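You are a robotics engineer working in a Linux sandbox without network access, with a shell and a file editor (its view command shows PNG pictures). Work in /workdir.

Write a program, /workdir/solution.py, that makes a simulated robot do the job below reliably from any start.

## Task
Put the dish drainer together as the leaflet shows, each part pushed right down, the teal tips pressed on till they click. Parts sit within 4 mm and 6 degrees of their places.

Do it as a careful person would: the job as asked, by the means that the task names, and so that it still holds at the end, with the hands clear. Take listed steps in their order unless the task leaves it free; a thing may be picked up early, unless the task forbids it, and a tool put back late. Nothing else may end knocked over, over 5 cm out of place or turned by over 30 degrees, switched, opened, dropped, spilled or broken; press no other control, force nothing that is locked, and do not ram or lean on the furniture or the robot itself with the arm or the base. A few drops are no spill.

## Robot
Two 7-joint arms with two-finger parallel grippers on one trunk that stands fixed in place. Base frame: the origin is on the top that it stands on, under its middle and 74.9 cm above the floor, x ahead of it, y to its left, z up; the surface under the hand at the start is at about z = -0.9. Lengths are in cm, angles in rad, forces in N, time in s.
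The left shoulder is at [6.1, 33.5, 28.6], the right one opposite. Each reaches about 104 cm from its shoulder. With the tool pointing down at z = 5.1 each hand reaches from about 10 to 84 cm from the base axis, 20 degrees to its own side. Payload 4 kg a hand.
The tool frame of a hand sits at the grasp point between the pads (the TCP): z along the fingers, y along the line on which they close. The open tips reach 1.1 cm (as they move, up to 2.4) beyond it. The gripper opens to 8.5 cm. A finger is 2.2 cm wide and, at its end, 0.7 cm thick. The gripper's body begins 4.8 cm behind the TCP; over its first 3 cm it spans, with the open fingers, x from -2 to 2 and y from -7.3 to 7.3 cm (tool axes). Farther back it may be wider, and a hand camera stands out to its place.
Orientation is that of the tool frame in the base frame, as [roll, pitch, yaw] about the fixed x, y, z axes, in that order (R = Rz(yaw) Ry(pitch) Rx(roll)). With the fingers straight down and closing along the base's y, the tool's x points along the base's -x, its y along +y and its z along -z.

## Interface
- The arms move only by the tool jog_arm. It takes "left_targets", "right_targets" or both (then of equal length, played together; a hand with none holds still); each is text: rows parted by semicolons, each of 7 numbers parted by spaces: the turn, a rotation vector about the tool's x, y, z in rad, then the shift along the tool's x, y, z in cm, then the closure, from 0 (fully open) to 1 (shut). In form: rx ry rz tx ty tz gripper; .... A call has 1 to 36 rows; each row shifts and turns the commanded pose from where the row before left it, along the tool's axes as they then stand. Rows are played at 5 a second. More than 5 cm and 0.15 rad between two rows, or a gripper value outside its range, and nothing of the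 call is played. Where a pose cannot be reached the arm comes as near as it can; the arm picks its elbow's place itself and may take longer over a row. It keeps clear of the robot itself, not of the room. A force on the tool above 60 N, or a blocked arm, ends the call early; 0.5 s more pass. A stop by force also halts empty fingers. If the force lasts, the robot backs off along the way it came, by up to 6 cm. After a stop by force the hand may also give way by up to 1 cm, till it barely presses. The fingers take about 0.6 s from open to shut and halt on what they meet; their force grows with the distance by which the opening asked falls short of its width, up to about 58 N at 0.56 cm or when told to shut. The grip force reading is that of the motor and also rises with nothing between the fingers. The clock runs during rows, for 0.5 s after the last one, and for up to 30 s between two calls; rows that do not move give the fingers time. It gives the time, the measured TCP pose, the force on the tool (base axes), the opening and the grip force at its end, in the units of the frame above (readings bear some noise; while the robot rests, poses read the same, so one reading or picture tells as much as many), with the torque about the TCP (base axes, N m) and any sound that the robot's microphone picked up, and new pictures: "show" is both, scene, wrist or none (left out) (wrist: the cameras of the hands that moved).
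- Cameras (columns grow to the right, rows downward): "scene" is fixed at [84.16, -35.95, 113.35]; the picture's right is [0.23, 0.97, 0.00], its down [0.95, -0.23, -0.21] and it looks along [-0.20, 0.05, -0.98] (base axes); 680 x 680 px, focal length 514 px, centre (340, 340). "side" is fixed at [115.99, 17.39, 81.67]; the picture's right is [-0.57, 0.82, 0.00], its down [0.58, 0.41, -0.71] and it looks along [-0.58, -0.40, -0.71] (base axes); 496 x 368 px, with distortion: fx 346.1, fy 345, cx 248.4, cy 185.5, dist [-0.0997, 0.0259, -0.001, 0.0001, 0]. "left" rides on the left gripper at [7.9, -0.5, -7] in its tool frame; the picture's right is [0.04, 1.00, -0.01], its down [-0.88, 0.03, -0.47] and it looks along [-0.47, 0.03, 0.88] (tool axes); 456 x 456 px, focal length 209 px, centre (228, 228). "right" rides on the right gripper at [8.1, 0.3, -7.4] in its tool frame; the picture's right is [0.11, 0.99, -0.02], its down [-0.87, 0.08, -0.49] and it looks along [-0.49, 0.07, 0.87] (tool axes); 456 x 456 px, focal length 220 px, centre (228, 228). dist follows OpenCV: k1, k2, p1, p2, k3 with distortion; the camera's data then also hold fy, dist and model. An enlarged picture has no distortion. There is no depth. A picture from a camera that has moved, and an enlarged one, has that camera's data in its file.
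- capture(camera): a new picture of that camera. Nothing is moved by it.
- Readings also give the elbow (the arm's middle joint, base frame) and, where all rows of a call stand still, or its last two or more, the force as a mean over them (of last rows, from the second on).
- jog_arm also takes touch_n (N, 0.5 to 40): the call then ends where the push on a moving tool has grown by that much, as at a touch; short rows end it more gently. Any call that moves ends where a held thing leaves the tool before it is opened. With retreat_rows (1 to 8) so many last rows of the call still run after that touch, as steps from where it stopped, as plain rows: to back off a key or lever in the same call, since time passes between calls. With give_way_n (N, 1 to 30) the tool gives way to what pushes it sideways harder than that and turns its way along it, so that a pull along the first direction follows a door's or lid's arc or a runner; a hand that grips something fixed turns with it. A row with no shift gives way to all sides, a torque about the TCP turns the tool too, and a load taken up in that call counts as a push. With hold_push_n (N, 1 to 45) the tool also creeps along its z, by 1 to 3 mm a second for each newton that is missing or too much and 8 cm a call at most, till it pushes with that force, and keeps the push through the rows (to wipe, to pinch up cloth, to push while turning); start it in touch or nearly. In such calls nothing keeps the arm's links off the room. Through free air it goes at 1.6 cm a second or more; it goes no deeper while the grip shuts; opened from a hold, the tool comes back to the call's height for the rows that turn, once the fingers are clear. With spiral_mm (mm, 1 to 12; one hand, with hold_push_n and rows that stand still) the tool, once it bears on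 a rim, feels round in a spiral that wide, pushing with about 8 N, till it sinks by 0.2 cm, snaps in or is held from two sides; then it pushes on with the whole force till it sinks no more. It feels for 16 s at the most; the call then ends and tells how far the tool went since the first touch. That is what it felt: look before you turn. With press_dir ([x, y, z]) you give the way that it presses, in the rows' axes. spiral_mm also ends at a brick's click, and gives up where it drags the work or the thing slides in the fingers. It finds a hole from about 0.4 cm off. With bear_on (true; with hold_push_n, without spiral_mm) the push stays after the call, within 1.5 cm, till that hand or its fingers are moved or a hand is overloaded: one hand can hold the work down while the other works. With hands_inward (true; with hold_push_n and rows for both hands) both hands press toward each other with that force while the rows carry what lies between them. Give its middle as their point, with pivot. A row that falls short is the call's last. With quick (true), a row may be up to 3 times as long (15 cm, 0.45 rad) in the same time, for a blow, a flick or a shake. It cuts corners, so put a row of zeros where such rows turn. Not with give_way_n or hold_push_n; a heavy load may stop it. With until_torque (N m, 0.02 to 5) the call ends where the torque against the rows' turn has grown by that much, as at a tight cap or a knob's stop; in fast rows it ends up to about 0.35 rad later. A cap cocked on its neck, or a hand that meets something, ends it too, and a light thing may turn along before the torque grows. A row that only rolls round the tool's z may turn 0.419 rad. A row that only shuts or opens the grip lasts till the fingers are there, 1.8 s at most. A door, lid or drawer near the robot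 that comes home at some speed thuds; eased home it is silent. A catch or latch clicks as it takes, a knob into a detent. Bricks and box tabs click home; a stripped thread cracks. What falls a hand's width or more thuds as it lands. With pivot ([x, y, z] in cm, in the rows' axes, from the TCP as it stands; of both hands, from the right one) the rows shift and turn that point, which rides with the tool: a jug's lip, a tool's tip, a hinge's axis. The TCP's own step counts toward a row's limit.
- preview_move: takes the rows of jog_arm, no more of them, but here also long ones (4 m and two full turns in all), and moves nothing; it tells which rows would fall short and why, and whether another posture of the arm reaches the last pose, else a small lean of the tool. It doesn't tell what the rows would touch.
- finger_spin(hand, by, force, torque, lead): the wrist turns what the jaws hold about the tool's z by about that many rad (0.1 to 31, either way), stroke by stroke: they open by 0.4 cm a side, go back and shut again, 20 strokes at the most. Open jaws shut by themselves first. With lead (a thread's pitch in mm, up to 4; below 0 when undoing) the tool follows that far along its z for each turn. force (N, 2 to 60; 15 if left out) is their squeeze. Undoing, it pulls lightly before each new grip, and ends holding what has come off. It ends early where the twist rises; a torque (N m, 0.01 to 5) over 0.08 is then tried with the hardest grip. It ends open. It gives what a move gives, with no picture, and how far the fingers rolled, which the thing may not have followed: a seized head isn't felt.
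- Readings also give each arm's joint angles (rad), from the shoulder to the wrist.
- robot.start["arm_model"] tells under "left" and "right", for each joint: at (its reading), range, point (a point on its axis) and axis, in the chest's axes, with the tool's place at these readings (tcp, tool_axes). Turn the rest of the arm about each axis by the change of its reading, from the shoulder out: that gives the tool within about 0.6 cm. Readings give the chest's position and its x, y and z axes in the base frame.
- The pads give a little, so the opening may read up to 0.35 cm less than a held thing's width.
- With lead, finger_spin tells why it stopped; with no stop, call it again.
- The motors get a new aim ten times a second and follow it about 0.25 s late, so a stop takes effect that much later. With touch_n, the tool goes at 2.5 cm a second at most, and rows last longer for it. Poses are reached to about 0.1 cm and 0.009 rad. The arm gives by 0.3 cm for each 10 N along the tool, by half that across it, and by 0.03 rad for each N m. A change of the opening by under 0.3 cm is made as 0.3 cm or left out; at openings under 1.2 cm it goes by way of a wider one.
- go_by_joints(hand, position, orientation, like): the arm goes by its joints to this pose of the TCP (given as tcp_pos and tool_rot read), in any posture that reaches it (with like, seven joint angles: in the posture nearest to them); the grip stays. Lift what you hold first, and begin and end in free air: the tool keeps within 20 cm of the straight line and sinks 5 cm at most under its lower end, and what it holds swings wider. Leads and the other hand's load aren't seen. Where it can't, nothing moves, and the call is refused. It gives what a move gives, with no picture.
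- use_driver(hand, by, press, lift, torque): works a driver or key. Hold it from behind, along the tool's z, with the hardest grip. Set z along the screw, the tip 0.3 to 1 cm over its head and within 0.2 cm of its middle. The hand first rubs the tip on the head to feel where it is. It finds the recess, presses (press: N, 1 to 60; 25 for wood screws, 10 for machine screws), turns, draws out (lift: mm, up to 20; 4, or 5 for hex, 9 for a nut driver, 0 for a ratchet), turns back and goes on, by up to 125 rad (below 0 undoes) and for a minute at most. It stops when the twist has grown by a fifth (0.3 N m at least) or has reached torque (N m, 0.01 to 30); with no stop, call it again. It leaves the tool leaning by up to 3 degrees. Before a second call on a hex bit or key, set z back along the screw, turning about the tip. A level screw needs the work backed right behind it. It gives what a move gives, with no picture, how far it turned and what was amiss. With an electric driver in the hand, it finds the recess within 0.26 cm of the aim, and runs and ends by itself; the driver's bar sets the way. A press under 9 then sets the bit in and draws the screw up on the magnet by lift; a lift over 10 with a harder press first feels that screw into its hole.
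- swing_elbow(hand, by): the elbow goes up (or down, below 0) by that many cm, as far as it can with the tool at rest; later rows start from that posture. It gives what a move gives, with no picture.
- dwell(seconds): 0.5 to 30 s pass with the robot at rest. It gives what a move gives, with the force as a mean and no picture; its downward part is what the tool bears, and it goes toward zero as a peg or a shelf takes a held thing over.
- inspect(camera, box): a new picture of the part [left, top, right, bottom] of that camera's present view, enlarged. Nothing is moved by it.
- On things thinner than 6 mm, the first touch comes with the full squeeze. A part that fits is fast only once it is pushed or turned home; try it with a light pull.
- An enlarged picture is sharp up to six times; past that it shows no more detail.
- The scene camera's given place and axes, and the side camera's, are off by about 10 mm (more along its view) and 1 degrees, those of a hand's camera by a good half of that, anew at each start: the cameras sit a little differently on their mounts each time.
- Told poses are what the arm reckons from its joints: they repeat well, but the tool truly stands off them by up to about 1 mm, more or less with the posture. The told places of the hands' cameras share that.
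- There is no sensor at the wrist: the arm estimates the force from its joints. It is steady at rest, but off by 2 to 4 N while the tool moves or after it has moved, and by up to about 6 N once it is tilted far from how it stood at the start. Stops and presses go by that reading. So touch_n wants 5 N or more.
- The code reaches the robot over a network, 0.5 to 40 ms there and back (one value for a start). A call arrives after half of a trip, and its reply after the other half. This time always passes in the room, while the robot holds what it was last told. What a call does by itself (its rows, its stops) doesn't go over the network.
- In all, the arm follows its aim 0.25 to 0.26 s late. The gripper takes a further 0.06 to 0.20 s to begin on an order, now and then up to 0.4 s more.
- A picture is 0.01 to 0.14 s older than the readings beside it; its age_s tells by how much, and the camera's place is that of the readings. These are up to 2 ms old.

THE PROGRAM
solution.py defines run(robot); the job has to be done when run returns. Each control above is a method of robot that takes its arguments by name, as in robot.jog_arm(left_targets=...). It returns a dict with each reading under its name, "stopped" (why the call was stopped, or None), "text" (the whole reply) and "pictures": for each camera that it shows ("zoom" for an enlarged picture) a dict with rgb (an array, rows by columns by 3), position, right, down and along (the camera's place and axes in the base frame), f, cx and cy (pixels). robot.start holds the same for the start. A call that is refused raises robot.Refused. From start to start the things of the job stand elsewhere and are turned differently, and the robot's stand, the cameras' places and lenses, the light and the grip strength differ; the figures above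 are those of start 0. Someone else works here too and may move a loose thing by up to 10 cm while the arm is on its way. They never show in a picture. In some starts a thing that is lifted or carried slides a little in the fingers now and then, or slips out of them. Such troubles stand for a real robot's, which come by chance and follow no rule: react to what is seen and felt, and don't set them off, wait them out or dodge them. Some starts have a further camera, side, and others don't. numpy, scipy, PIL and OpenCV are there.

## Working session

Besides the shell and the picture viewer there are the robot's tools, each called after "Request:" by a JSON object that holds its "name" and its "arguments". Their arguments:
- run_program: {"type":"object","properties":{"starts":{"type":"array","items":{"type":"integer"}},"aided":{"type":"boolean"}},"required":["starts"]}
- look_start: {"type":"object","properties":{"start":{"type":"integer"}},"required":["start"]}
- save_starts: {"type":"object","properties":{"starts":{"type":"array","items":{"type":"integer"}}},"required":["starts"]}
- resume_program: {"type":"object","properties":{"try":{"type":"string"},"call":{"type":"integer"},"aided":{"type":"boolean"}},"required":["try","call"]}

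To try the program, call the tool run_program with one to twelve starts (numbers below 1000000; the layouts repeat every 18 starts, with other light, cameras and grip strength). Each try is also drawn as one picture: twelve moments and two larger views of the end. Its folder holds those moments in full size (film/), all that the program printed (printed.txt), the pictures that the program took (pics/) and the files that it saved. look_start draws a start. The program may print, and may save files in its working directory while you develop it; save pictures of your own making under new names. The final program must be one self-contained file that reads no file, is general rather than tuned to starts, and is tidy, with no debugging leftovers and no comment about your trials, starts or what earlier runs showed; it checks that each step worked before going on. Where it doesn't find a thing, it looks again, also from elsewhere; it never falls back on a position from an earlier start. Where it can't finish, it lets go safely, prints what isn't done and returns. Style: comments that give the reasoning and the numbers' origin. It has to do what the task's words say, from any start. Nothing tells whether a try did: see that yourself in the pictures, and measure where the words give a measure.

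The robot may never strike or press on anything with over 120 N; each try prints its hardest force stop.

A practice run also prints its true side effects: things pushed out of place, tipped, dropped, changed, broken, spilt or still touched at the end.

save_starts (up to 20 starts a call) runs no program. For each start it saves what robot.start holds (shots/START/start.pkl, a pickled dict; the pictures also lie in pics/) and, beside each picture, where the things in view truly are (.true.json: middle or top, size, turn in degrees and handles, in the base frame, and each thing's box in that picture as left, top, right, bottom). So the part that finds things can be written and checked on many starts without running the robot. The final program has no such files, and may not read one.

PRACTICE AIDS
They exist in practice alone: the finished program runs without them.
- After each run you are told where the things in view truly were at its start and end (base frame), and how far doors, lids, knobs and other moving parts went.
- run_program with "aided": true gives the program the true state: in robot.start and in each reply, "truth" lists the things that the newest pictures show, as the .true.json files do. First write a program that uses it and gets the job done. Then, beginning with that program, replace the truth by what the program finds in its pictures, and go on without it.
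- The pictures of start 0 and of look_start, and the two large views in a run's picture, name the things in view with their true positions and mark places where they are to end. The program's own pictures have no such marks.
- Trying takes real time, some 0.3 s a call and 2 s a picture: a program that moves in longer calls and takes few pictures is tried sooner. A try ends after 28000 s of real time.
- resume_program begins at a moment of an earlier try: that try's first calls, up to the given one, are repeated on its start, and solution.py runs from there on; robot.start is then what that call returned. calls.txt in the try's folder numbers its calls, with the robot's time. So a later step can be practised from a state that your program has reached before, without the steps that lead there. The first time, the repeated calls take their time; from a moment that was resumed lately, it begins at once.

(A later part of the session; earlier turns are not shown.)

View /tmp/m.png

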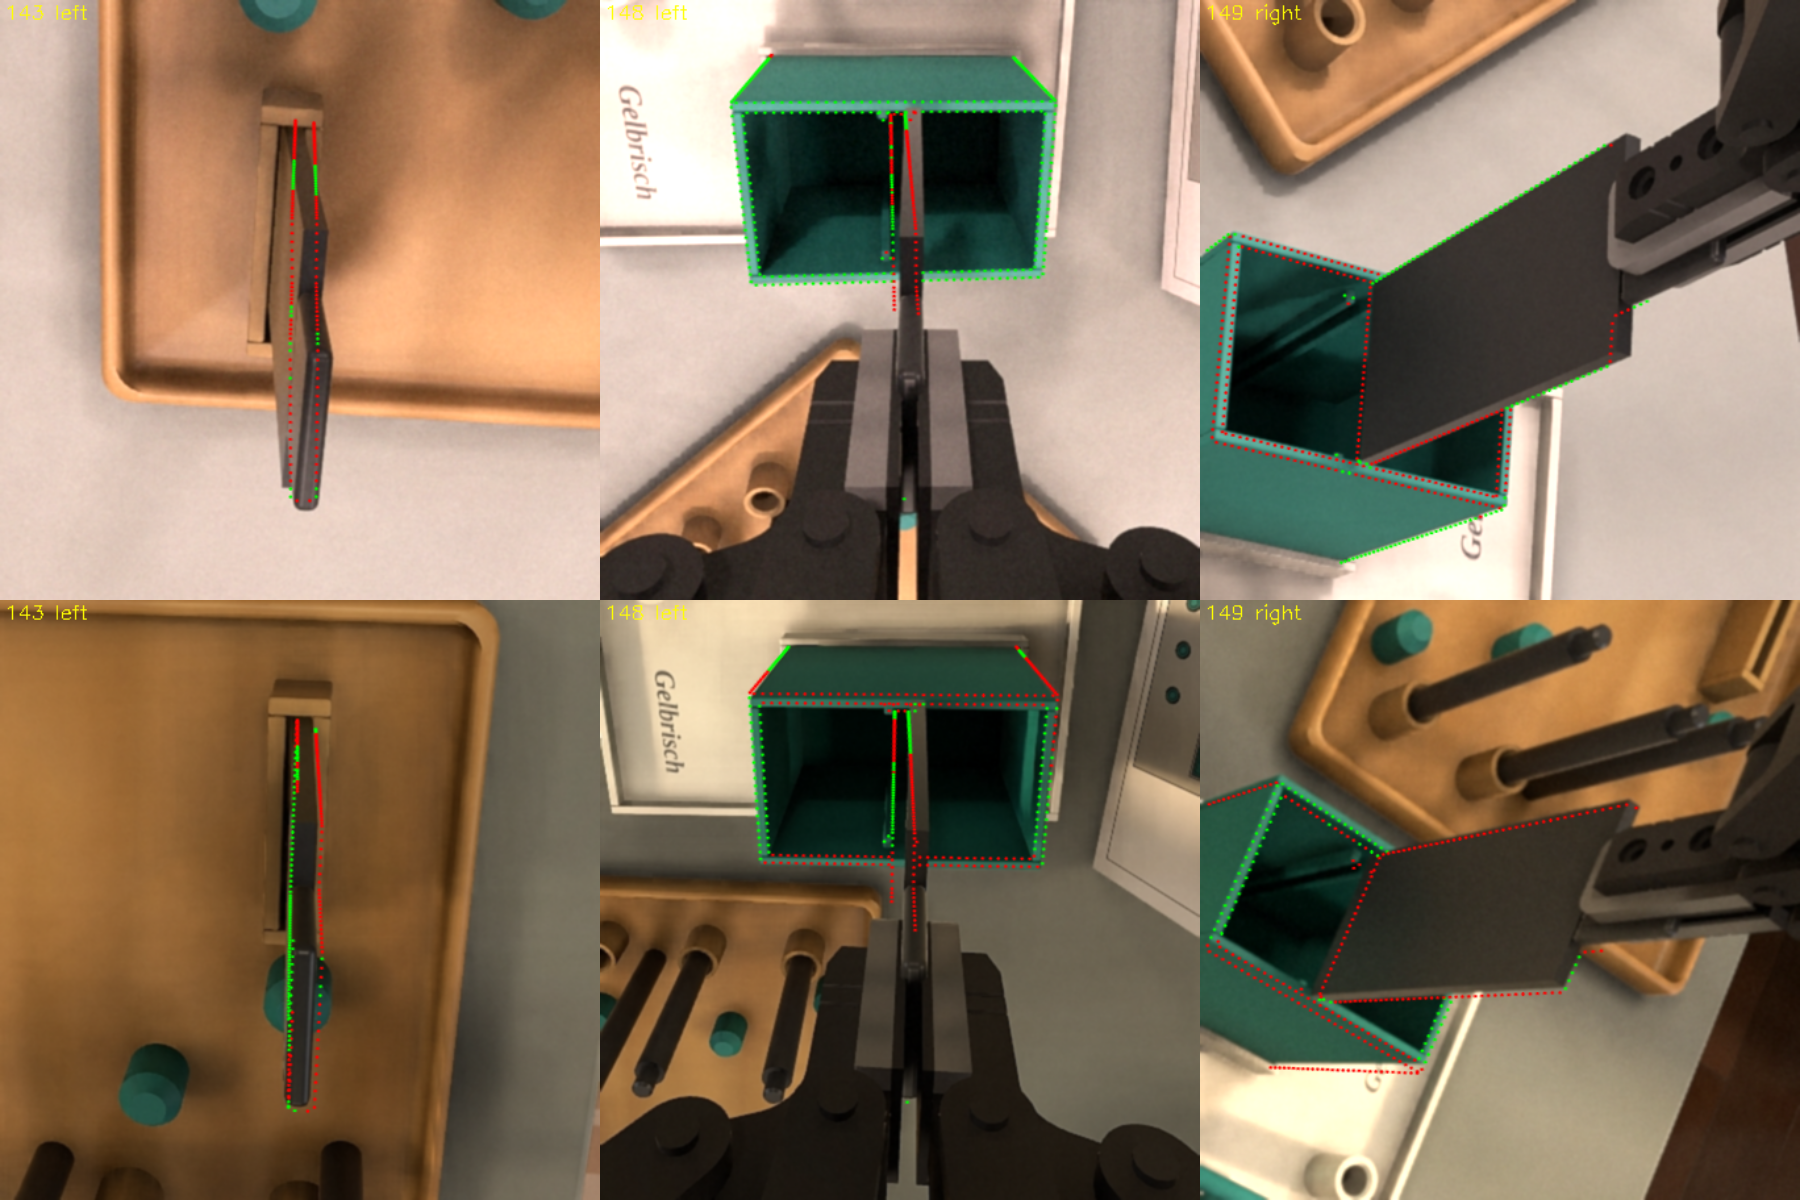

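```bash
cd /workdir && ls -la . src dev runs | head -90 && wc -l src/*.py && cat dev/build.sh && cat dev/hooks.py
```

```text
.:
total 108
drwxr-xr-x  8 agent agent  4096 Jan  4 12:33 .
drwxr-xr-x 22 root  root   4096 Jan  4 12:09 ..
drwxr-xr-x  2 agent agent  4096 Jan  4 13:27 dev
drwxr-xr-x  2 agent agent  4096 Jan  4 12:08 pics
drwxr-xr-x 14 agent agent  4096 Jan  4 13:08 runs
drwxr-xr-x 39 agent agent  4096 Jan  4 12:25 shots
-rw-r--r--  1 agent agent 77470 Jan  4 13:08 solution.py
drwxr-xr-x  2 agent agent  4096 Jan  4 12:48 src
drwxr-xr-x  3 agent agent  4096 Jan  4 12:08 start0

dev:
total 100
drwxr-xr-x 2 agent agent 4096 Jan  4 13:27 .
drwxr-xr-x 8 agent agent 4096 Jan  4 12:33 ..
-rwxr-xr-x 1 agent agent  305 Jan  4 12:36 build.sh
-rw-r--r-- 1 agent agent 1068 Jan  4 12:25 common.py
-rw-r--r-- 1 agent agent 5340 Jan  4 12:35 dims.py
-rw-r--r-- 1 agent agent 2848 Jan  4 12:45 dims2.py
-rw-r--r-- 1 agent agent  360 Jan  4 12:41 ed.py
-rw-r--r-- 1 agent agent 1713 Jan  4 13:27 hooks.py
-rw-r--r-- 1 agent agent 2717 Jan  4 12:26 leafH.pkl
-rw-r--r-- 1 agent agent  630 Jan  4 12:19 mont.py
-rw-r--r-- 1 agent agent 2076 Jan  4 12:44 off.py
-rwxr-xr-x 1 agent agent  231 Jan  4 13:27 show.sh
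-rw-r--r-- 1 agent agent 1250 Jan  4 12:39 t1.py
-rw-r--r-- 1 agent agent 1355 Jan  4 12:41 t2.py
-rw-r--r-- 1 agent agent  959 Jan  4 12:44 t3.py
-rw-r--r-- 1 agent agent  918 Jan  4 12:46 t4.py
-rw-r--r-- 1 agent agent 1149 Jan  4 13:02 t5.py
-rw-r--r-- 1 agent agent 1295 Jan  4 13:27 t6.py
-rw-r--r-- 1 agent agent 1337 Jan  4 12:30 t_ik.py
-rw-r--r-- 1 agent agent 1615 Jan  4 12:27 x1.py
-rw-r--r-- 1 agent agent  895 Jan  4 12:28 x2.py
-rw-r--r-- 1 agent agent 2469 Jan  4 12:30 x3.py
-rw-r--r-- 1 agent agent 2579 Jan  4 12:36 x4.py
-rw-r--r-- 1 agent agent 3537 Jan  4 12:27 xlib.py

runs:
total 56
drwxr-xr-x 14 agent agent 4096 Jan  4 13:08 .
drwxr-xr-x  8 agent agent 4096 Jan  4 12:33 ..
drwxr-xr-x  4 agent agent 4096 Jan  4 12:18 002_start0
drwxr-xr-x  4 agent agent 4096 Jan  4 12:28 004_start1
drwxr-xr-x  4 agent agent 4096 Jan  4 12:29 005_start1
drwxr-xr-x  4 agent agent 4096 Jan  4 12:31 006_start1
drwxr-xr-x  4 agent agent 4096 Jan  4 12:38 007_start0
drwxr-xr-x  4 agent agent 4096 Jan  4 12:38 007_start26
drwxr-xr-x  4 agent agent 4096 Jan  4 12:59 008_start1
drwxr-xr-x  4 agent agent 4096 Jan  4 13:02 008_start10
drwxr-xr-x  4 agent agent 4096 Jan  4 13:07 009_start1
drwxr-xr-x  4 agent agent 4096 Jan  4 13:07 009_start10
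drwxr-xr-x  4 agent agent 4096 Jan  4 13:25 010_start1
drwxr-xr-x  4 agent agent 4096 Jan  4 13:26 010_start10

src:
total 96
drwxr-xr-x 2 agent agent  4096 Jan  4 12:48 .
drwxr-xr-x 8 agent agent  4096 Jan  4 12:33 ..
-rw-r--r-- 1 agent agent  7876 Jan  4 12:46 a_geometry.py
-rw-r--r-- 1 agent agent  6184 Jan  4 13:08 b_models.py
-rw-r--r-- 1 agent agent  6815 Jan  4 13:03 c_views.py
-rw-r--r-- 1 agent agent  6251 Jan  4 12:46 d_scene.py
-rw-r--r-- 1 agent agent  6047 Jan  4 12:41 e_search.py
-rw-r--r-- 1 agent agent 14685 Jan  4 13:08 f_robot.py
-rw-r--r-- 1 agent agent 10751 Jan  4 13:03 g_survey.py
-rw-r--r-- 1 agent agent 10059 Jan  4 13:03 h_plan.py
-rw-r--r-- 1 agent agent  7111 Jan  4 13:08 i_job.py
  198 src/a_geometry.py
  122 src/b_models.py
  126 src/c_views.py
  124 src/d_scene.py
   96 src/e_search.py
  296 src/f_robot.py
  192 src/g_survey.py
  182 src/h_plan.py
  142 src/i_job.py
 1478 total
#!/bin/bash
# build.sh [extra main]  -> solution.py with dev hooks ; build.sh final -> clean
cd /workdir
if [ "$1" = final ]; then cat src/[0a-z]_*.py | grep -v '^\s*D(' > solution.py
else cat src/[0a-z]_*.py $1 dev/hooks.py > solution.py; fi
python3 -c "import ast;ast.parse(open('solution.py').read())"


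# ---- DEV HOOKS
import pickle, time, os
np.set_printoptions(precision=3,suppress=True,linewidth=200)
_views=[]; _calls=[]; _t0=time.time(); _rig=[]
_out=open('dev.txt','w')
def D(*a):
    print('%6.1f'%(_rig[0].state['t'] if _rig else 0),'#%d'%len(_calls),*a,file=_out,flush=True)
_look=Rig.look
def _look2(self,camera,*a,**k):
    vs=_look(self,camera,*a,**k)
    for i,v in enumerate(vs):
        v.n=len(_views)
        _views.append(dict(camera=camera,tools=v.tools,robot=vars(v.robot),station=v.station,t=self.state['t'],call=len(_calls)-len(vs)+i+1,mounts=dict(self.scene.mounts),scale=self.scene.scale,
            things=[(t.kind,t.frame.copy(),t.hand,t.place is not None) for t in self.scene.things],truth=self.state.get('truth')))
    return vs
Rig.look=_look2
_call=Rig.call
def _call2(self,name,**k):
    if not _rig: _rig.append(self)
    t=time.time(); r=_call(self,name,**k)
    _calls.append((name,k,{a:b for a,b in r.items() if a not in('pictures',)},time.time()-t))
    ex={a:b for a,b in r.items() if a not in self.robot.start and a not in('taken','truth') and 'mean force' not in a and 'joints allow' not in a and 'stopped in' not in a and a!='stops so far'}
    if name!='inspect' and (r['stopped'] or ex): D('   >',name,{a:b for a,b in k.items() if 'targets' not in a},(r['stopped'] or '')[:90].replace('the force on the tool changed by as much as was asked','touch'),ex)
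    return r
Rig.call=_call2
_run=run
def run(robot):
    try: _run(robot)
    finally:
        pickle.dump((_views,_calls),open('log.pkl','wb'))
        D('real %.0f s; calls %.0f s of which pictures %.0f s (%d)'%(time.time()-_t0,sum(c[3] for c in _calls),sum(c[3] for c in _calls if c[0]=='inspect'),len(_views)))
```

```bash
cd /workdir && cat src/a_geometry.py src/b_models.py
```

```text
import collections
import functools
import itertools

import cv2
import numpy as np
from scipy import ndimage
from scipy.spatial.transform import Rotation

# --------------------------------------------------------------------------
# Geometry. Lengths are in cm, angles in rad; a pose is a 4 x 4 matrix.
# --------------------------------------------------------------------------

UP = np.array([0.0, 0.0, 1.0])


def pose(place=(0, 0, 0), turn=(0, 0, 0)):
    """A pose from a place and a rotation vector or matrix."""
    out = np.eye(4)
    turn = np.asarray(turn, float)
    out[:3, :3] = turn if turn.ndim == 2 else cv2.Rodrigues(turn)[0]
    out[:3, 3] = place
    return out


def turned(x=0.0, y=0.0, z=0.0):
    return pose(turn=(x, y, z))


def raised(frame, by):
    return pose((0, 0, by)) @ frame


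def inverse(frame):
    return pose(-frame[:3, :3].T @ frame[:3, 3], frame[:3, :3].T)


def apply(frame, points):
    return np.asarray(points, float) @ frame[:3, :3].T + frame[:3, 3]


def turn_of(frame):
    return Rotation.from_matrix(frame[:3, :3]).as_rotvec()


def yaw_of(frame):
    return np.arctan2(frame[1, 0], frame[0, 0])


def tilt_of(frame):
    return np.arccos(np.clip(frame[2, 2], -1, 1))


def wrap(angle):
    return (angle + np.pi) % (2 * np.pi) - np.pi


def length(vectors):
    return np.linalg.norm(vectors, axis=-1)


def unit(vectors):
    return vectors / np.maximum(length(vectors), 1e-9)[..., None]


# How a solid looks. A HOLE is only a dark disc in the solid listed before it;
# a ROUGH solid hides and obstructs, but its edges are too inexact to be fitted.
LIGHT, WOOD, TEAL, BLACK, HOLE, ROUGH = range(6)
TYPICAL_RGB = np.array([(200, 195, 190), (170, 115, 70), (35, 95, 85), (40, 40, 40), (20, 20, 20), (40, 40, 40)])


def box(low, high, look):
    low, high = np.array(low, float), np.array(high, float)
    return (low + high) / 2, np.eye(3), abs(high - low) / 2, False, look


def rod(start, end, radius, look, half_width=None):
    """A cylinder between two points; with half_width, a bar that wide in x."""
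    start, end = np.array(start, float), np.array(end, float)
    z = unit(end - start)
    y = unit(np.cross(z, [1, 0, 0] if abs(z[0]) < 0.9 else [0, 1, 0]))
    half = np.array([half_width or radius, radius, length(end - start) / 2])
    return (start + end) / 2, np.array([np.cross(y, z), y, z]).T, half, half_width is None, look


class Shape:
    """A union of boxes and cylinders."""

    def __init__(self, centre, axes, half, is_round, look):
        self.centre, self.axes, self.half = centre, axes, half
        self.is_round, self.look = is_round, look

    @classmethod
    def of(cls, solids):
        return cls(*(np.array(column) for column in zip(*solids)))

    @classmethod
    def joined(cls, shapes):
        return cls(*(np.concatenate([getattr(s, name) for s in shapes])
                     for name in ("centre", "axes", "half", "is_round", "look")))

    def __len__(self):
        return len(self.look)

    def at(self, frame, scale=1.0):
        return Shape(apply(frame, self.centre * scale), frame[:3, :3] @ self.axes,
                     self.half * scale, self.is_round, self.look)

    def distance(self, points):
        """Signed distance of each point from the shape."""
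        local = (points[None] - self.centre[:, None]) @ self.axes
        over = abs(local) - self.half[:, None]
        r = self.is_round
        over[r, :, 0] = np.hypot(local[r, :, 0], local[r, :, 1]) - self.half[r, :1]
        over[r, :, 1] = -np.inf
        return (length(np.maximum(over, 0)) + np.minimum(over.max(-1), 0)).min(0)

    def corners(self):
        signs = np.array(list(itertools.product((-1, 1), repeat=3)))
        return (self.centre[:, None] + (signs * self.half[:, None]) @ self.axes.transpose(0, 2, 1)).reshape(-1, 3)

    def cast(self, eye, rays):
        """For unit rays from one eye: the first solid met (or -1) and how far off."""
        offset = self.centre - eye
        near = (offset ** 2).sum(1)[:, None] - (offset @ rays.T) ** 2 < (self.half ** 2).sum(1)[:, None]
        solid, ray = np.nonzero(near & (self.look != HOLE)[:, None])
        start = -np.einsum("ni,nij->nj", offset, self.axes)[solid]
        way = np.einsum("ni,nij->nj", rays[ray], self.axes[solid]) + 1e-12
        half, r = self.half[solid], self.is_round[solid]
        enter = (-np.sign(way) * half - start) / way
        leave = (np.sign(way) * half - start) / way
        a = (way[r, :2] ** 2).sum(1)
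        b = (way[r, :2] * start[r, :2]).sum(1)
        square = b * b - a * ((start[r, :2] ** 2).sum(1) - half[r, 0] ** 2)
        root = np.sign(square) * np.sqrt(abs(square))  # a miss gives an empty span
        enter[r, :2], leave[r, :2] = ((-b - root) / a)[:, None], ((-b + root) / a)[:, None]
        enter, leave = enter.max(1), leave.min(1)
        hit = (enter < leave) & (enter > 0.5)  # a camera does not see its own housing
        depth = np.full((len(self), len(rays)), np.inf)
        depth[solid[hit], ray[hit]] = enter[hit]
        return np.where(np.isfinite(depth.min(0)), depth.argmin(0), -1), depth.min(0)

    def outline(self, eye, step):
        """Points on the edges that face the eye, about step apart.

        Returns for each: solid, place, tangent, the way off its face, and that face's normal.
        """
        rows = []
        for i, (centre, axes, half) in enumerate(zip(self.centre, self.axes, self.half)):
            edges = _rod_edges if self.is_round[i] else _box_edges
            for edge in edges((eye - centre) @ axes, half, step, self.look[i] == HOLE):
                place, *ways = (np.broadcast_to(v, edge[0].shape) @ axes.T for v in edge)
                rows.append((np.full(len(place), i), place + centre, *ways))
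        return [np.concatenate(column) for column in zip(*rows)]

    def skin(self, step):
        """Balls (x, y, z, radius), about step apart, that stand for the shape's surface."""
        balls = []
        for i in np.nonzero(self.look != HOLE)[0]:
            half = self.half[i]
            radius = half[0] if self.is_round[i] else min(half.min(), step / 2)
            inner = np.maximum(half - radius, 0)
            grid = np.array(list(itertools.product(
                *(np.linspace(-h, h, 1 + int(np.ceil(2 * h / step))) for h in inner))))
            grid = grid[(abs(grid) >= inner - 1e-9).any(1)]
            balls.append(np.c_[grid @ self.axes[i].T + self.centre[i], np.full(len(grid), radius)])
        return np.concatenate(balls)


def _spread(half, step):
    count = max(1, int(2 * half / step))
    return ((np.arange(count) + 0.5) / count * 2 - 1)[:, None] * half


def _box_edges(eye, half, step, _):
    axis = np.eye(3)
    for k, s, t in itertools.product(range(3), (-1, 1), (-1, 1)):
        first, second = s * axis[(k + 1) % 3], t * axis[(k + 2) % 3]
        for face, other in ((first, second), (second, first)):
            if eye @ face > half @ abs(face):
                yield (first + second) * half + _spread(half[k], step) * axis[k], axis[k], other, face


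def _rod_edges(eye, half, step, rim_only):
    radius, count = half[0], max(8, int(2 * np.pi * half[0] / step))
    angle = np.arange(count) * 2 * np.pi / count
    radial = np.c_[np.cos(angle), np.sin(angle), np.zeros(count)]
    for cap in (UP, -UP):
        if eye @ cap > half[2]:
            yield radial * radius + cap * half[2], np.cross(UP, radial), radial, cap
        elif not rim_only:
            front = radial[radial @ eye > radius]
            yield front * radius + cap * half[2], np.cross(UP, front), cap, front
    if length(eye[:2]) > radius and not rim_only:
        for side in (-1, 1):
            a = np.arctan2(eye[1], eye[0]) + side * np.arccos(radius / length(eye[:2]))
            out = np.array([np.cos(a), np.sin(a), 0])
            yield out * radius + _spread(half[2], step) * UP, UP, out, out


# --------------------------------------------------------------------------
# The kit and the hand. The measures were taken from enlarged pictures and are
# given for a base 30 cm long; the whole kit shares one scale, found at run time.
# Each thing's origin is in the middle of its foot, with z up.
# --------------------------------------------------------------------------

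FLOOR = 1.4                                         # the base's inner floor, which all parts stand on
HOOP_XS = [-12.8 + 2.8 * i for i in range(6)]       # its six pairs of hoop sockets
HOOP_Y, HOOP_SPAN, WIRE = 3.0, 4.0, 0.4             # their middle line, half span and the wire's radius
PEG_XS, PEG_Y = [-12.0 + 5.5 * i for i in range(4)], -6.6
SEAT_X, SEAT_Y = 10.0, 3.0                          # the frame that takes the holder
HOLDER_FLOOR, PEG_SHOULDER, TRAY_FLOOR = 0.3, 8.5, 0.5
HEIGHT = {"low hoop": 6.9, "tall hoop": 10.4, "holder": 8.5, "divider": 10.55, "peg": 9.35, "tip": 1.8}


def _socket(x, y, foot, top, bore, outer, look):
    """A sleeve; its dark bore begins under a chamfer 1.2 mm deep."""
    return [rod((x, y, foot), (x, y, top), outer, look), rod((x, y, foot), (x, y, top - 0.12), bore, HOLE)]


def _walls(x, y, half_x, half_y, thick, foot, top, look):
    return [wall for s in (-1, 1) for wall in (
        box((x - half_x, y + s * half_y, foot), (x + half_x, y + s * (half_y - thick), top), look),
        box((x + s * half_x, y - half_y + thick, foot), (x + s * (half_x - thick), y + half_y - thick, top), look))]


def _base():
    solids = [box((-15, -10, 0), (15, 10, FLOOR), LIGHT)]
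    solids += _walls(0, 0, 14.97, 9.97, 0.4, FLOOR, 1.87, LIGHT)
    solids += _walls(SEAT_X, SEAT_Y, 3.15, 4.85, 0.28, FLOOR, 2.56, LIGHT)
    for x, side in itertools.product(HOOP_XS, (-1, 1)):
        solids += _socket(x, HOOP_Y + side * HOOP_SPAN, FLOOR, 3.0, 0.42, 0.8, LIGHT)
    for x in PEG_XS:
        solids += _socket(x, PEG_Y, FLOOR, 3.2, 0.62, 1.0, LIGHT)
    return solids


def _tray():
    return [box((-10.4, -11.2, 0), (10.4, 11.2, TRAY_FLOOR), WOOD), *_walls(0, 0, 10.6, 11.37, 0.47, 0, 1.42, WOOD)]


def _hoop_tray():
    return _tray() + [solid for x in (-6.22, 0, 6.22) for y in (-9.32, -1.32, 1.32, 9.32)
                      for solid in _socket(x, y, TRAY_FLOOR, 2.2, 0.4, 0.8, WOOD)]


def _peg_tray():
    stand = _walls(5.53, -7.0, 3.05, 0.67, 0.42, TRAY_FLOOR, 2.35, WOOD)
    return _tray() + stand + [solid for y in (-7.5, -2.5, 2.5, 7.5)
                              for solid in _socket(-7.03, y, TRAY_FLOOR, 2.15, 0.62, 1.02, WOOD)]


def _hoop(height, look):
    bend, angle = 1.6, np.linspace(0, np.pi / 2, 5)
    corner = np.c_[HOOP_SPAN - bend + bend * np.cos(angle), 0 * angle, height - WIRE - bend + bend * np.sin(angle)]
    line = np.r_[[[HOOP_SPAN, 0, 0]], corner, corner[::-1] * [-1, 1, 1], [[-HOOP_SPAN, 0, 0]]]
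    return [rod(start, end, WIRE, look) for start, end in zip(line, line[1:])]


def _holder():
    ribs = [box((s * 2.52, t * 0.26, HOLDER_FLOOR), (s * 2.12, t * 0.53, 7.83), TEAL)
            for s in (-1, 1) for t in (-1, 1)]
    return (_walls(0, 0, 2.8, 4.5, 0.28, 0, HEIGHT["holder"], TEAL) + ribs
            + [box((-2.52, -4.22, 0), (2.52, 4.22, HOLDER_FLOOR), TEAL)])


SHAPES = {kind: Shape.of(solids) for kind, solids in {
    "base": _base(),
    "hoop tray": _hoop_tray(),
    "peg tray": _peg_tray(),
    "low hoop": _hoop(HEIGHT["low hoop"], TEAL),
    "tall hoop": _hoop(HEIGHT["tall hoop"], BLACK),
    "holder": _holder(),
    "divider": [box((-2.45, -0.2, 0), (2.45, 0.2, 8.2), BLACK),
                box((-1.37, -0.2, 8.2), (1.37, 0.2, HEIGHT["divider"]), BLACK)],
    "peg": [rod((0, 0, 0), (0, 0, PEG_SHOULDER), 0.6, BLACK),
            rod((0, 0, PEG_SHOULDER), (0, 0, HEIGHT["peg"]), 0.39, BLACK)],
    "tip": [rod((0, 0, 0), (0, 0, 1.4), 0.85, TEAL), rod((0, 0, 1.4), (0, 0, HEIGHT["tip"]), 0.5, TEAL)],
    # The wide open finger tips in the tool frame: black rubber on a grey plate.
    "pads": [box((-1.1, s * inner, -2.64), (1.1, s * outer, 1.11), look)
             for s in (-1, 1) for inner, outer, look in ((4.265, 4.465, BLACK), (4.465, 5.0, LIGHT))],
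}.items()}


def finger_reach(opening):
    """How far the finger tips stand beyond the TCP: they swing on links 5.75 cm long."""
    return np.sqrt(5.75 ** 2 - (opening / 2 - 0.57) ** 2) - 3.3


def hand_shape(opening, camera):
    """Gripper, cameras and wrist in the tool frame; camera is the hand camera's pose in it."""
    pad, tip = opening / 2, finger_reach(opening)
    swing = np.arcsin(3.7 / 5.75) - np.arcsin((pad - 0.57) / 5.75)
    knuckle = np.array([0, pad + 0.75, tip - 4.45])
    outer = knuckle + [0, 1.8, -0.65]
    crank = apply(pose((0, 3.06, -8.35), (swing, 0, 0)), [0, 3.15, -0.41])
    solids = []
    for s in (np.array([1, 1, 1]), np.array([1, -1, 1])):
        solids += [box(s * [-1.1, pad, tip - 3.75], s * [1.1, pad + 0.8, tip], ROUGH),
                   box(s * [-0.8, pad + 0.5, tip - 4.4], s * [0.8, pad + 1.45, tip - 0.6], ROUGH),
                   rod(s * [0, 1.32, -7.75], s * (knuckle + [0, 0, 0.5]), 0.65, ROUGH, 1.95),
                   rod(s * knuckle, s * (outer + [0, 0.5, -0.2]), 0.65, ROUGH, 1.5),
                   rod(s * outer, s * (crank + 0.12 * (crank - outer)), 0.65, ROUGH, 1.6)]
    housing = apply(camera, [[0, 0, -0.2], [0, 0, -3.2]])
    return Shape.of(solids + [
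        box((-1.6, -2.8, -8.5), (1.6, 2.8, -4.8), ROUGH),           # palm
        rod((0, 0, -8.3), (0, 0, -31), 3.9, ROUGH),                 # body and wrist
        rod(*housing, 1.6, ROUGH, 1.6),
        rod(housing[1], (3, 0, -11), 0.8, ROUGH),                   # the camera's bracket
        box((3, -4.8, -15.8), (8.2, 4.8, -12), ROUGH),              # sensor head above it
        box((-5.7, -2.5, -10.5), (-3, 2.5, -6.4), ROUGH)])          # box on the far side


class Thing:
    """A part of the kit, the base or a tray, where it is believed to be."""

    def __init__(self, kind, frame):
        self.kind, self.frame = kind, frame
        self.hand = None    # while a hand holds it, frame is relative to that hand's tool
        self.place = None   # the Place it sits in, once it is fitted
```

```bash
cd /workdir && cat src/c_views.py src/d_scene.py
```

```text
# --------------------------------------------------------------------------
# Pictures, and fitting a shape to the edges in them.
# --------------------------------------------------------------------------

class View:
    """A picture with its camera.

    mounts maps each camera to the correction of its told pose. All views share it, so a
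    better calibration also improves the pictures taken before.
    """

    def __init__(self, picture, camera, mounts, tools, robot):
        self.rgb = cv2.GaussianBlur(np.asarray(picture["rgb"], np.float32), (0, 0), 0.8)
        axes = np.array([picture["right"], picture["down"], picture["along"]], float).T
        self.told = pose(picture["position"], Rotation.from_matrix(axes).as_matrix())
        self.f, self.middle = picture["f"], np.array([picture["cx"], picture["cy"]], float)
        self.camera, self.mounts = camera, mounts
        self.tools, self.robot = tools, robot   # the tools' poses and the robot's shape at that time
        self.station = None     # pictures taken from one spot share it, and a small shift of their own
        self.shift = np.eye(4)

    @property
    def frame(self):
        return self.told @ self.mounts[self.camera] @ self.shift

    @property
    def eye(self):
        return self.frame[:3, 3]

    def project(self, points):
        """Array coordinates (column, row) of points; a pixel's middle is at +0.5."""
        local = apply(inverse(self.frame), points)
        return local[..., :2] / np.maximum(local[..., 2:], 1e-3) * self.f + self.middle - 0.5

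    def rays(self, pixels):
        flat = (pixels + 0.5 - self.middle) / self.f
        return unit(np.c_[flat, np.ones(len(flat))] @ self.frame[:3, :3].T)

    def pixel_at(self, points):
        """What a pixel spans at these points, in cm."""
        return np.median(length(points - self.eye)) / self.f

    def holds(self, pixels, margin=0):
        return ((pixels >= margin) & (pixels <= np.array(self.rgb.shape[1::-1]) - 1 - margin)).all(-1)

    def sample(self, pixels):
        """The colours at a 2-D array of pixels."""
        return cv2.remap(self.rgb, pixels.astype(np.float32), None, cv2.INTER_LINEAR, borderMode=cv2.BORDER_REPLICATE)

    def log_rgb(self):
        """Log colours, in which shade is only an offset; NaN where the robot is in the way."""
        rows, columns = self.rgb.shape[:2]
        grid = (np.indices((60, 60)).reshape(2, -1).T[:, ::-1] + 0.5) * [columns / 60, rows / 60]
        hidden = (self.robot.cast(self.eye, self.rays(grid))[0] >= 0).reshape(60, 60)
        hidden = cv2.resize(ndimage.binary_dilation(hidden).astype(np.uint8), (columns, rows))
        return np.where(hidden[..., None], np.float32("nan"), np.log(self.rgb + 10))


class Edges:
    """The edges of a placed shape that should show from an eye, and where a view does show them."""

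    def __init__(self, shape, others, eye, step, view=None):
        solid, place, tangent, off_face, normal = shape.outline(eye, step)
        keep = (shape.look[solid] != ROUGH) & (view.holds(view.project(place), 5) if view else True)
        solid, place, tangent, off_face, normal = (a[keep] for a in (solid, place, tangent, off_face, normal))
        out = unit(np.cross(tangent, place - eye))
        out *= np.sign((out * off_face).sum(1))[:, None]

        # A ray just inside an edge tells whether it is in sight, one just outside what lies behind it.
        scene = Shape.joined([shape, *others])
        inner, _ = scene.cast(eye, unit(place - 0.03 * out - eye))
        past = unit(place + 0.06 * out - eye)
        outer, depth = scene.cast(eye, past)
        look, behind = shape.look[solid], np.where(outer < 0, LIGHT, scene.look[outer])
        seen = inner == solid - (look == HOLE)
        drop = place[:, 2] - (eye[2] + np.minimum(depth, 1e4) * past[:, 2])
        free = (depth > length(place - eye) - 0.1) & (behind != ROUGH)
        # Within one colour only the rim of an upward face shows, as the light comes from above.
        rim = (look == behind) & (normal[:, 2] > 0.99) & (drop > 0.02) & (look != BLACK)
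        keep = seen & ((look == HOLE) | rim | (free & (look != behind) & (look != LIGHT)))

        # Each edge is sought in the colour channel in which its two sides differ most.
        change = np.log(TYPICAL_RGB[behind[keep]] / TYPICAL_RGB[look[keep]]) - [0, 1e-3, 0]
        self.channel = abs(change).argmax(1)
        self.sign = np.sign(change[np.arange(len(change)), self.channel])
        self.place, self.tangent, self.out, self.rim = place[keep], tangent[keep], out[keep], rim[keep]
        self.view, self.solid = view, solid[keep]

    def __len__(self):
        return len(self.place)

    def slope(self, frame):
        """How far each edge moves outward per unit shift along, and turn about, a frame's axes."""
        return np.c_[self.out @ frame[:3, :3], np.cross(self.place - frame[:3, 3], self.out) @ frame[:3, :3]]

    def scan(self, reach):
        """Contrast across each edge, out to reach cm either way. Returns offsets and contrasts."""
        view = self.view
        at = view.project(self.place)
        along = unit(view.project(self.place + 0.01 * self.tangent) - at)
        across = (view.project(self.place + 0.01 * self.out) - at) / 0.01
        across -= (across * along).sum(1)[:, None] * along
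        pitch = 0.7 / np.median(length(across))  # cm for 0.7 px
        count = int(reach / pitch) + 4
        offsets = np.arange(-count, count + 1) * pitch
        line = at[:, None] + offsets[:, None] * across[:, None]
        profile = sum(view.sample(line + k * along[:, None]) for k in (-2, 0, 2)) / 3
        profile = profile[np.arange(len(at)), :, self.channel]
        rise = (profile[:, 4:] - profile[:, :-4]) * self.sign[:, None]
        # Contrast relative to the brightness nearby, so that shade and sun count alike.
        level = ndimage.maximum_filter1d(profile, 15, axis=1)[:, 2:-2] + 15
        return offsets[2:-2], rise / level * view.holds(line[:, 2:-2], 2)

    def measure(self, reach):
        """How far out each edge truly lies (cm), and how clear it is (0 to 1)."""
        offsets, contrast = self.scan(reach)
        left, here, right = contrast[:, :-2], contrast[:, 1:-1], contrast[:, 2:]
        faint = np.where(self.rim, 0.04, 0.10)[:, None]
        clear = np.where((here > left) & (here >= right) & (here > faint / 2), here / (abs(here) + faint), 0)
        best = (clear * np.exp(-(offsets[1:-1] / max(reach, offsets[-2])) ** 2)).argmax(1)
        left, here, right, clear = (a[np.arange(len(best)), best] for a in (left, here, right, clear))
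        between = 0.5 * (right - left) / np.maximum(2 * here - left - right, 1e-6)
        return offsets[1 + best] + np.clip(between, -1, 1) * (offsets[1] - offsets[0]), clear


# --------------------------------------------------------------------------
# What is believed about the table, and how pictures correct it.
# --------------------------------------------------------------------------

def leeway(across, up, tilt, yaw, about=None):
    """How far a pose may be off: six deviations, in a frame given relative to the thing."""
    return np.array([across, across, up, tilt, tilt, yaw]), np.eye(4) if about is None else about


class Scene:
    def __init__(self):
        self.things = []
        self.scale = 1.0
        self.mounts = {camera: np.eye(4) for camera in ("left", "right", "scene", "side")}
        self.brackets = {}  # each hand camera's told pose in its tool frame

    def all(self, *kinds):
        return [thing for thing in self.things if thing.kind in kinds]

    @property
    def base(self):
        return self.all("base")[0]

    @property
    def table(self):
        return self.base.frame[2, 3]

    def balls(self, things, step):
        return np.concatenate([np.zeros((0, 4))] + [self.shape(thing).skin(step) for thing in things])

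    def overlap(self, thing):
        """The share of a thing that would lie within other things."""
        others = Shape.joined([self.shape(t) for t in self.things if t is not thing and not t.hand])
        balls = self.balls([thing], 1.0)
        return np.mean(others.distance(balls[:, :3]) < 0.3 * balls[:, 3])

    def hand(self, side, opening):
        return hand_shape(opening, self.brackets[side] @ self.mounts[side])

    @staticmethod
    def frame_in(thing, view):
        return view.tools[thing.hand] @ thing.frame if thing.hand else thing.frame

    def shape(self, thing, frame=None):
        scale = 1.0 if thing.kind == "pads" else self.scale
        return SHAPES[thing.kind].at(thing.frame if frame is None else frame, scale)

    def edges(self, thing, view):
        shapes = [self.shape(t, self.frame_in(t, view)) for t in [thing] + [t for t in self.things if t is not thing]]
        step = max(5 * view.pixel_at(shapes[0].centre), 0.15)
        return Edges(shapes[0], shapes[1:] + [view.robot] * (thing.kind != "pads"), view.eye, step, view)

    def fit(self, free, views, reaches, sway=0.0, mount=None, scale=False):
        """Move things until their edges lie on those in the views (robust least squares).

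        free maps each thing to its leeway, or to None if it only serves as a reference.
        reaches are the distances, round by round, out to which edges are sought.
        sway lets each camera station but the first shift by about that much: the arms'
        own reckoning is off by a millimetre. mount is (camera, deviations), to calibrate it.
        Returns for each thing the share of its edges that were found, and their number.
        """
        deviations = {thing: spec[0] for thing, spec in free.items() if spec}
        if sway:
            deviations.update({view.station: np.repeat([sway, sway / 100], 3) for view in views
                               if mount or view.station != views[0].station})
        if mount:
            deviations["mount"] = mount[1]
        if scale:
            deviations["scale"] = np.full(6, 0.03)
        column = {key: slice(6 * i, 6 * i + 6) for i, key in enumerate(deviations)}
        prior = np.concatenate([[], *deviations.values()]) ** -2.0
        total = np.zeros(len(prior))
        # A camera's corrections count from its told pose, a thing's from where it was believed to be.
        so_far = {view.station: view.shift for view in views} | ({"mount": self.mounts[mount[0]]} if mount else {})
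        for key in so_far.keys() & column.keys():
            total[column[key]] = np.r_[so_far[key][:3, 3], turn_of(so_far[key])]
        for reach in reaches:
            matrix, vector = np.diag(prior), -prior * total
            for view, (thing, spec) in itertools.product(views, free.items()):
                edges = self.edges(thing, view)
                if len(edges) < 6:
                    continue
                miss, clear = edges.measure(reach)
                # Neighbouring points err alike, so a picture counts as 40 points at most.
                weight = (clear / (1 + (miss / (0.3 * reach + 0.5 * view.pixel_at(edges.place))) ** 2)
                          / (0.01 + 0.1 * reach) ** 2 / max(1, len(edges) / 40))
                slope = np.zeros((len(edges), len(prior)))
                frame = self.frame_in(thing, view)
                if spec:
                    slope[:, column[thing]] = edges.slope(frame @ spec[1])
                if view.station in column:
                    slope[:, column[view.station]] = -edges.slope(view.frame)
                if mount and view.camera == mount[0]:
                    slope[:, column["mount"]] = -edges.slope(view.frame)
                if scale and spec:
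                    slope[:, column["scale"].start] = ((edges.place - frame[:3, 3]) * edges.out).sum(1)
                matrix += slope.T @ (slope * weight[:, None])
                vector += slope.T @ (miss * weight)
            step = np.linalg.solve(matrix, vector)
            total += step
            moves = {key: pose(*step[part].reshape(2, 3)) for key, part in column.items()}
            for thing, spec in free.items():
                if spec:
                    thing.frame = thing.frame @ spec[1] @ moves[thing] @ inverse(spec[1])
            for view in views:
                view.shift = view.shift @ moves.get(view.station, np.eye(4))
            if mount:
                self.mounts[mount[0]] = self.mounts[mount[0]] @ moves["mount"]
            if scale:
                self.scale *= 1 + step[column["scale"].start]
        return {thing: self.match(thing, views) for thing in free}

    def match(self, thing, views):
        """The share of a thing's edges that the views show within a millimetre, and their number."""
        found = [np.zeros(0)]
        for view in views:
            edges = self.edges(thing, view)
            if len(edges):
                miss, clear = edges.measure(0.2)
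                found.append((clear > 0.4) & (abs(miss) < max(0.1, 0.8 * view.pixel_at(edges.place))))
        found = np.concatenate(found)
        return found.sum() / max(len(found), 1), len(found)
```

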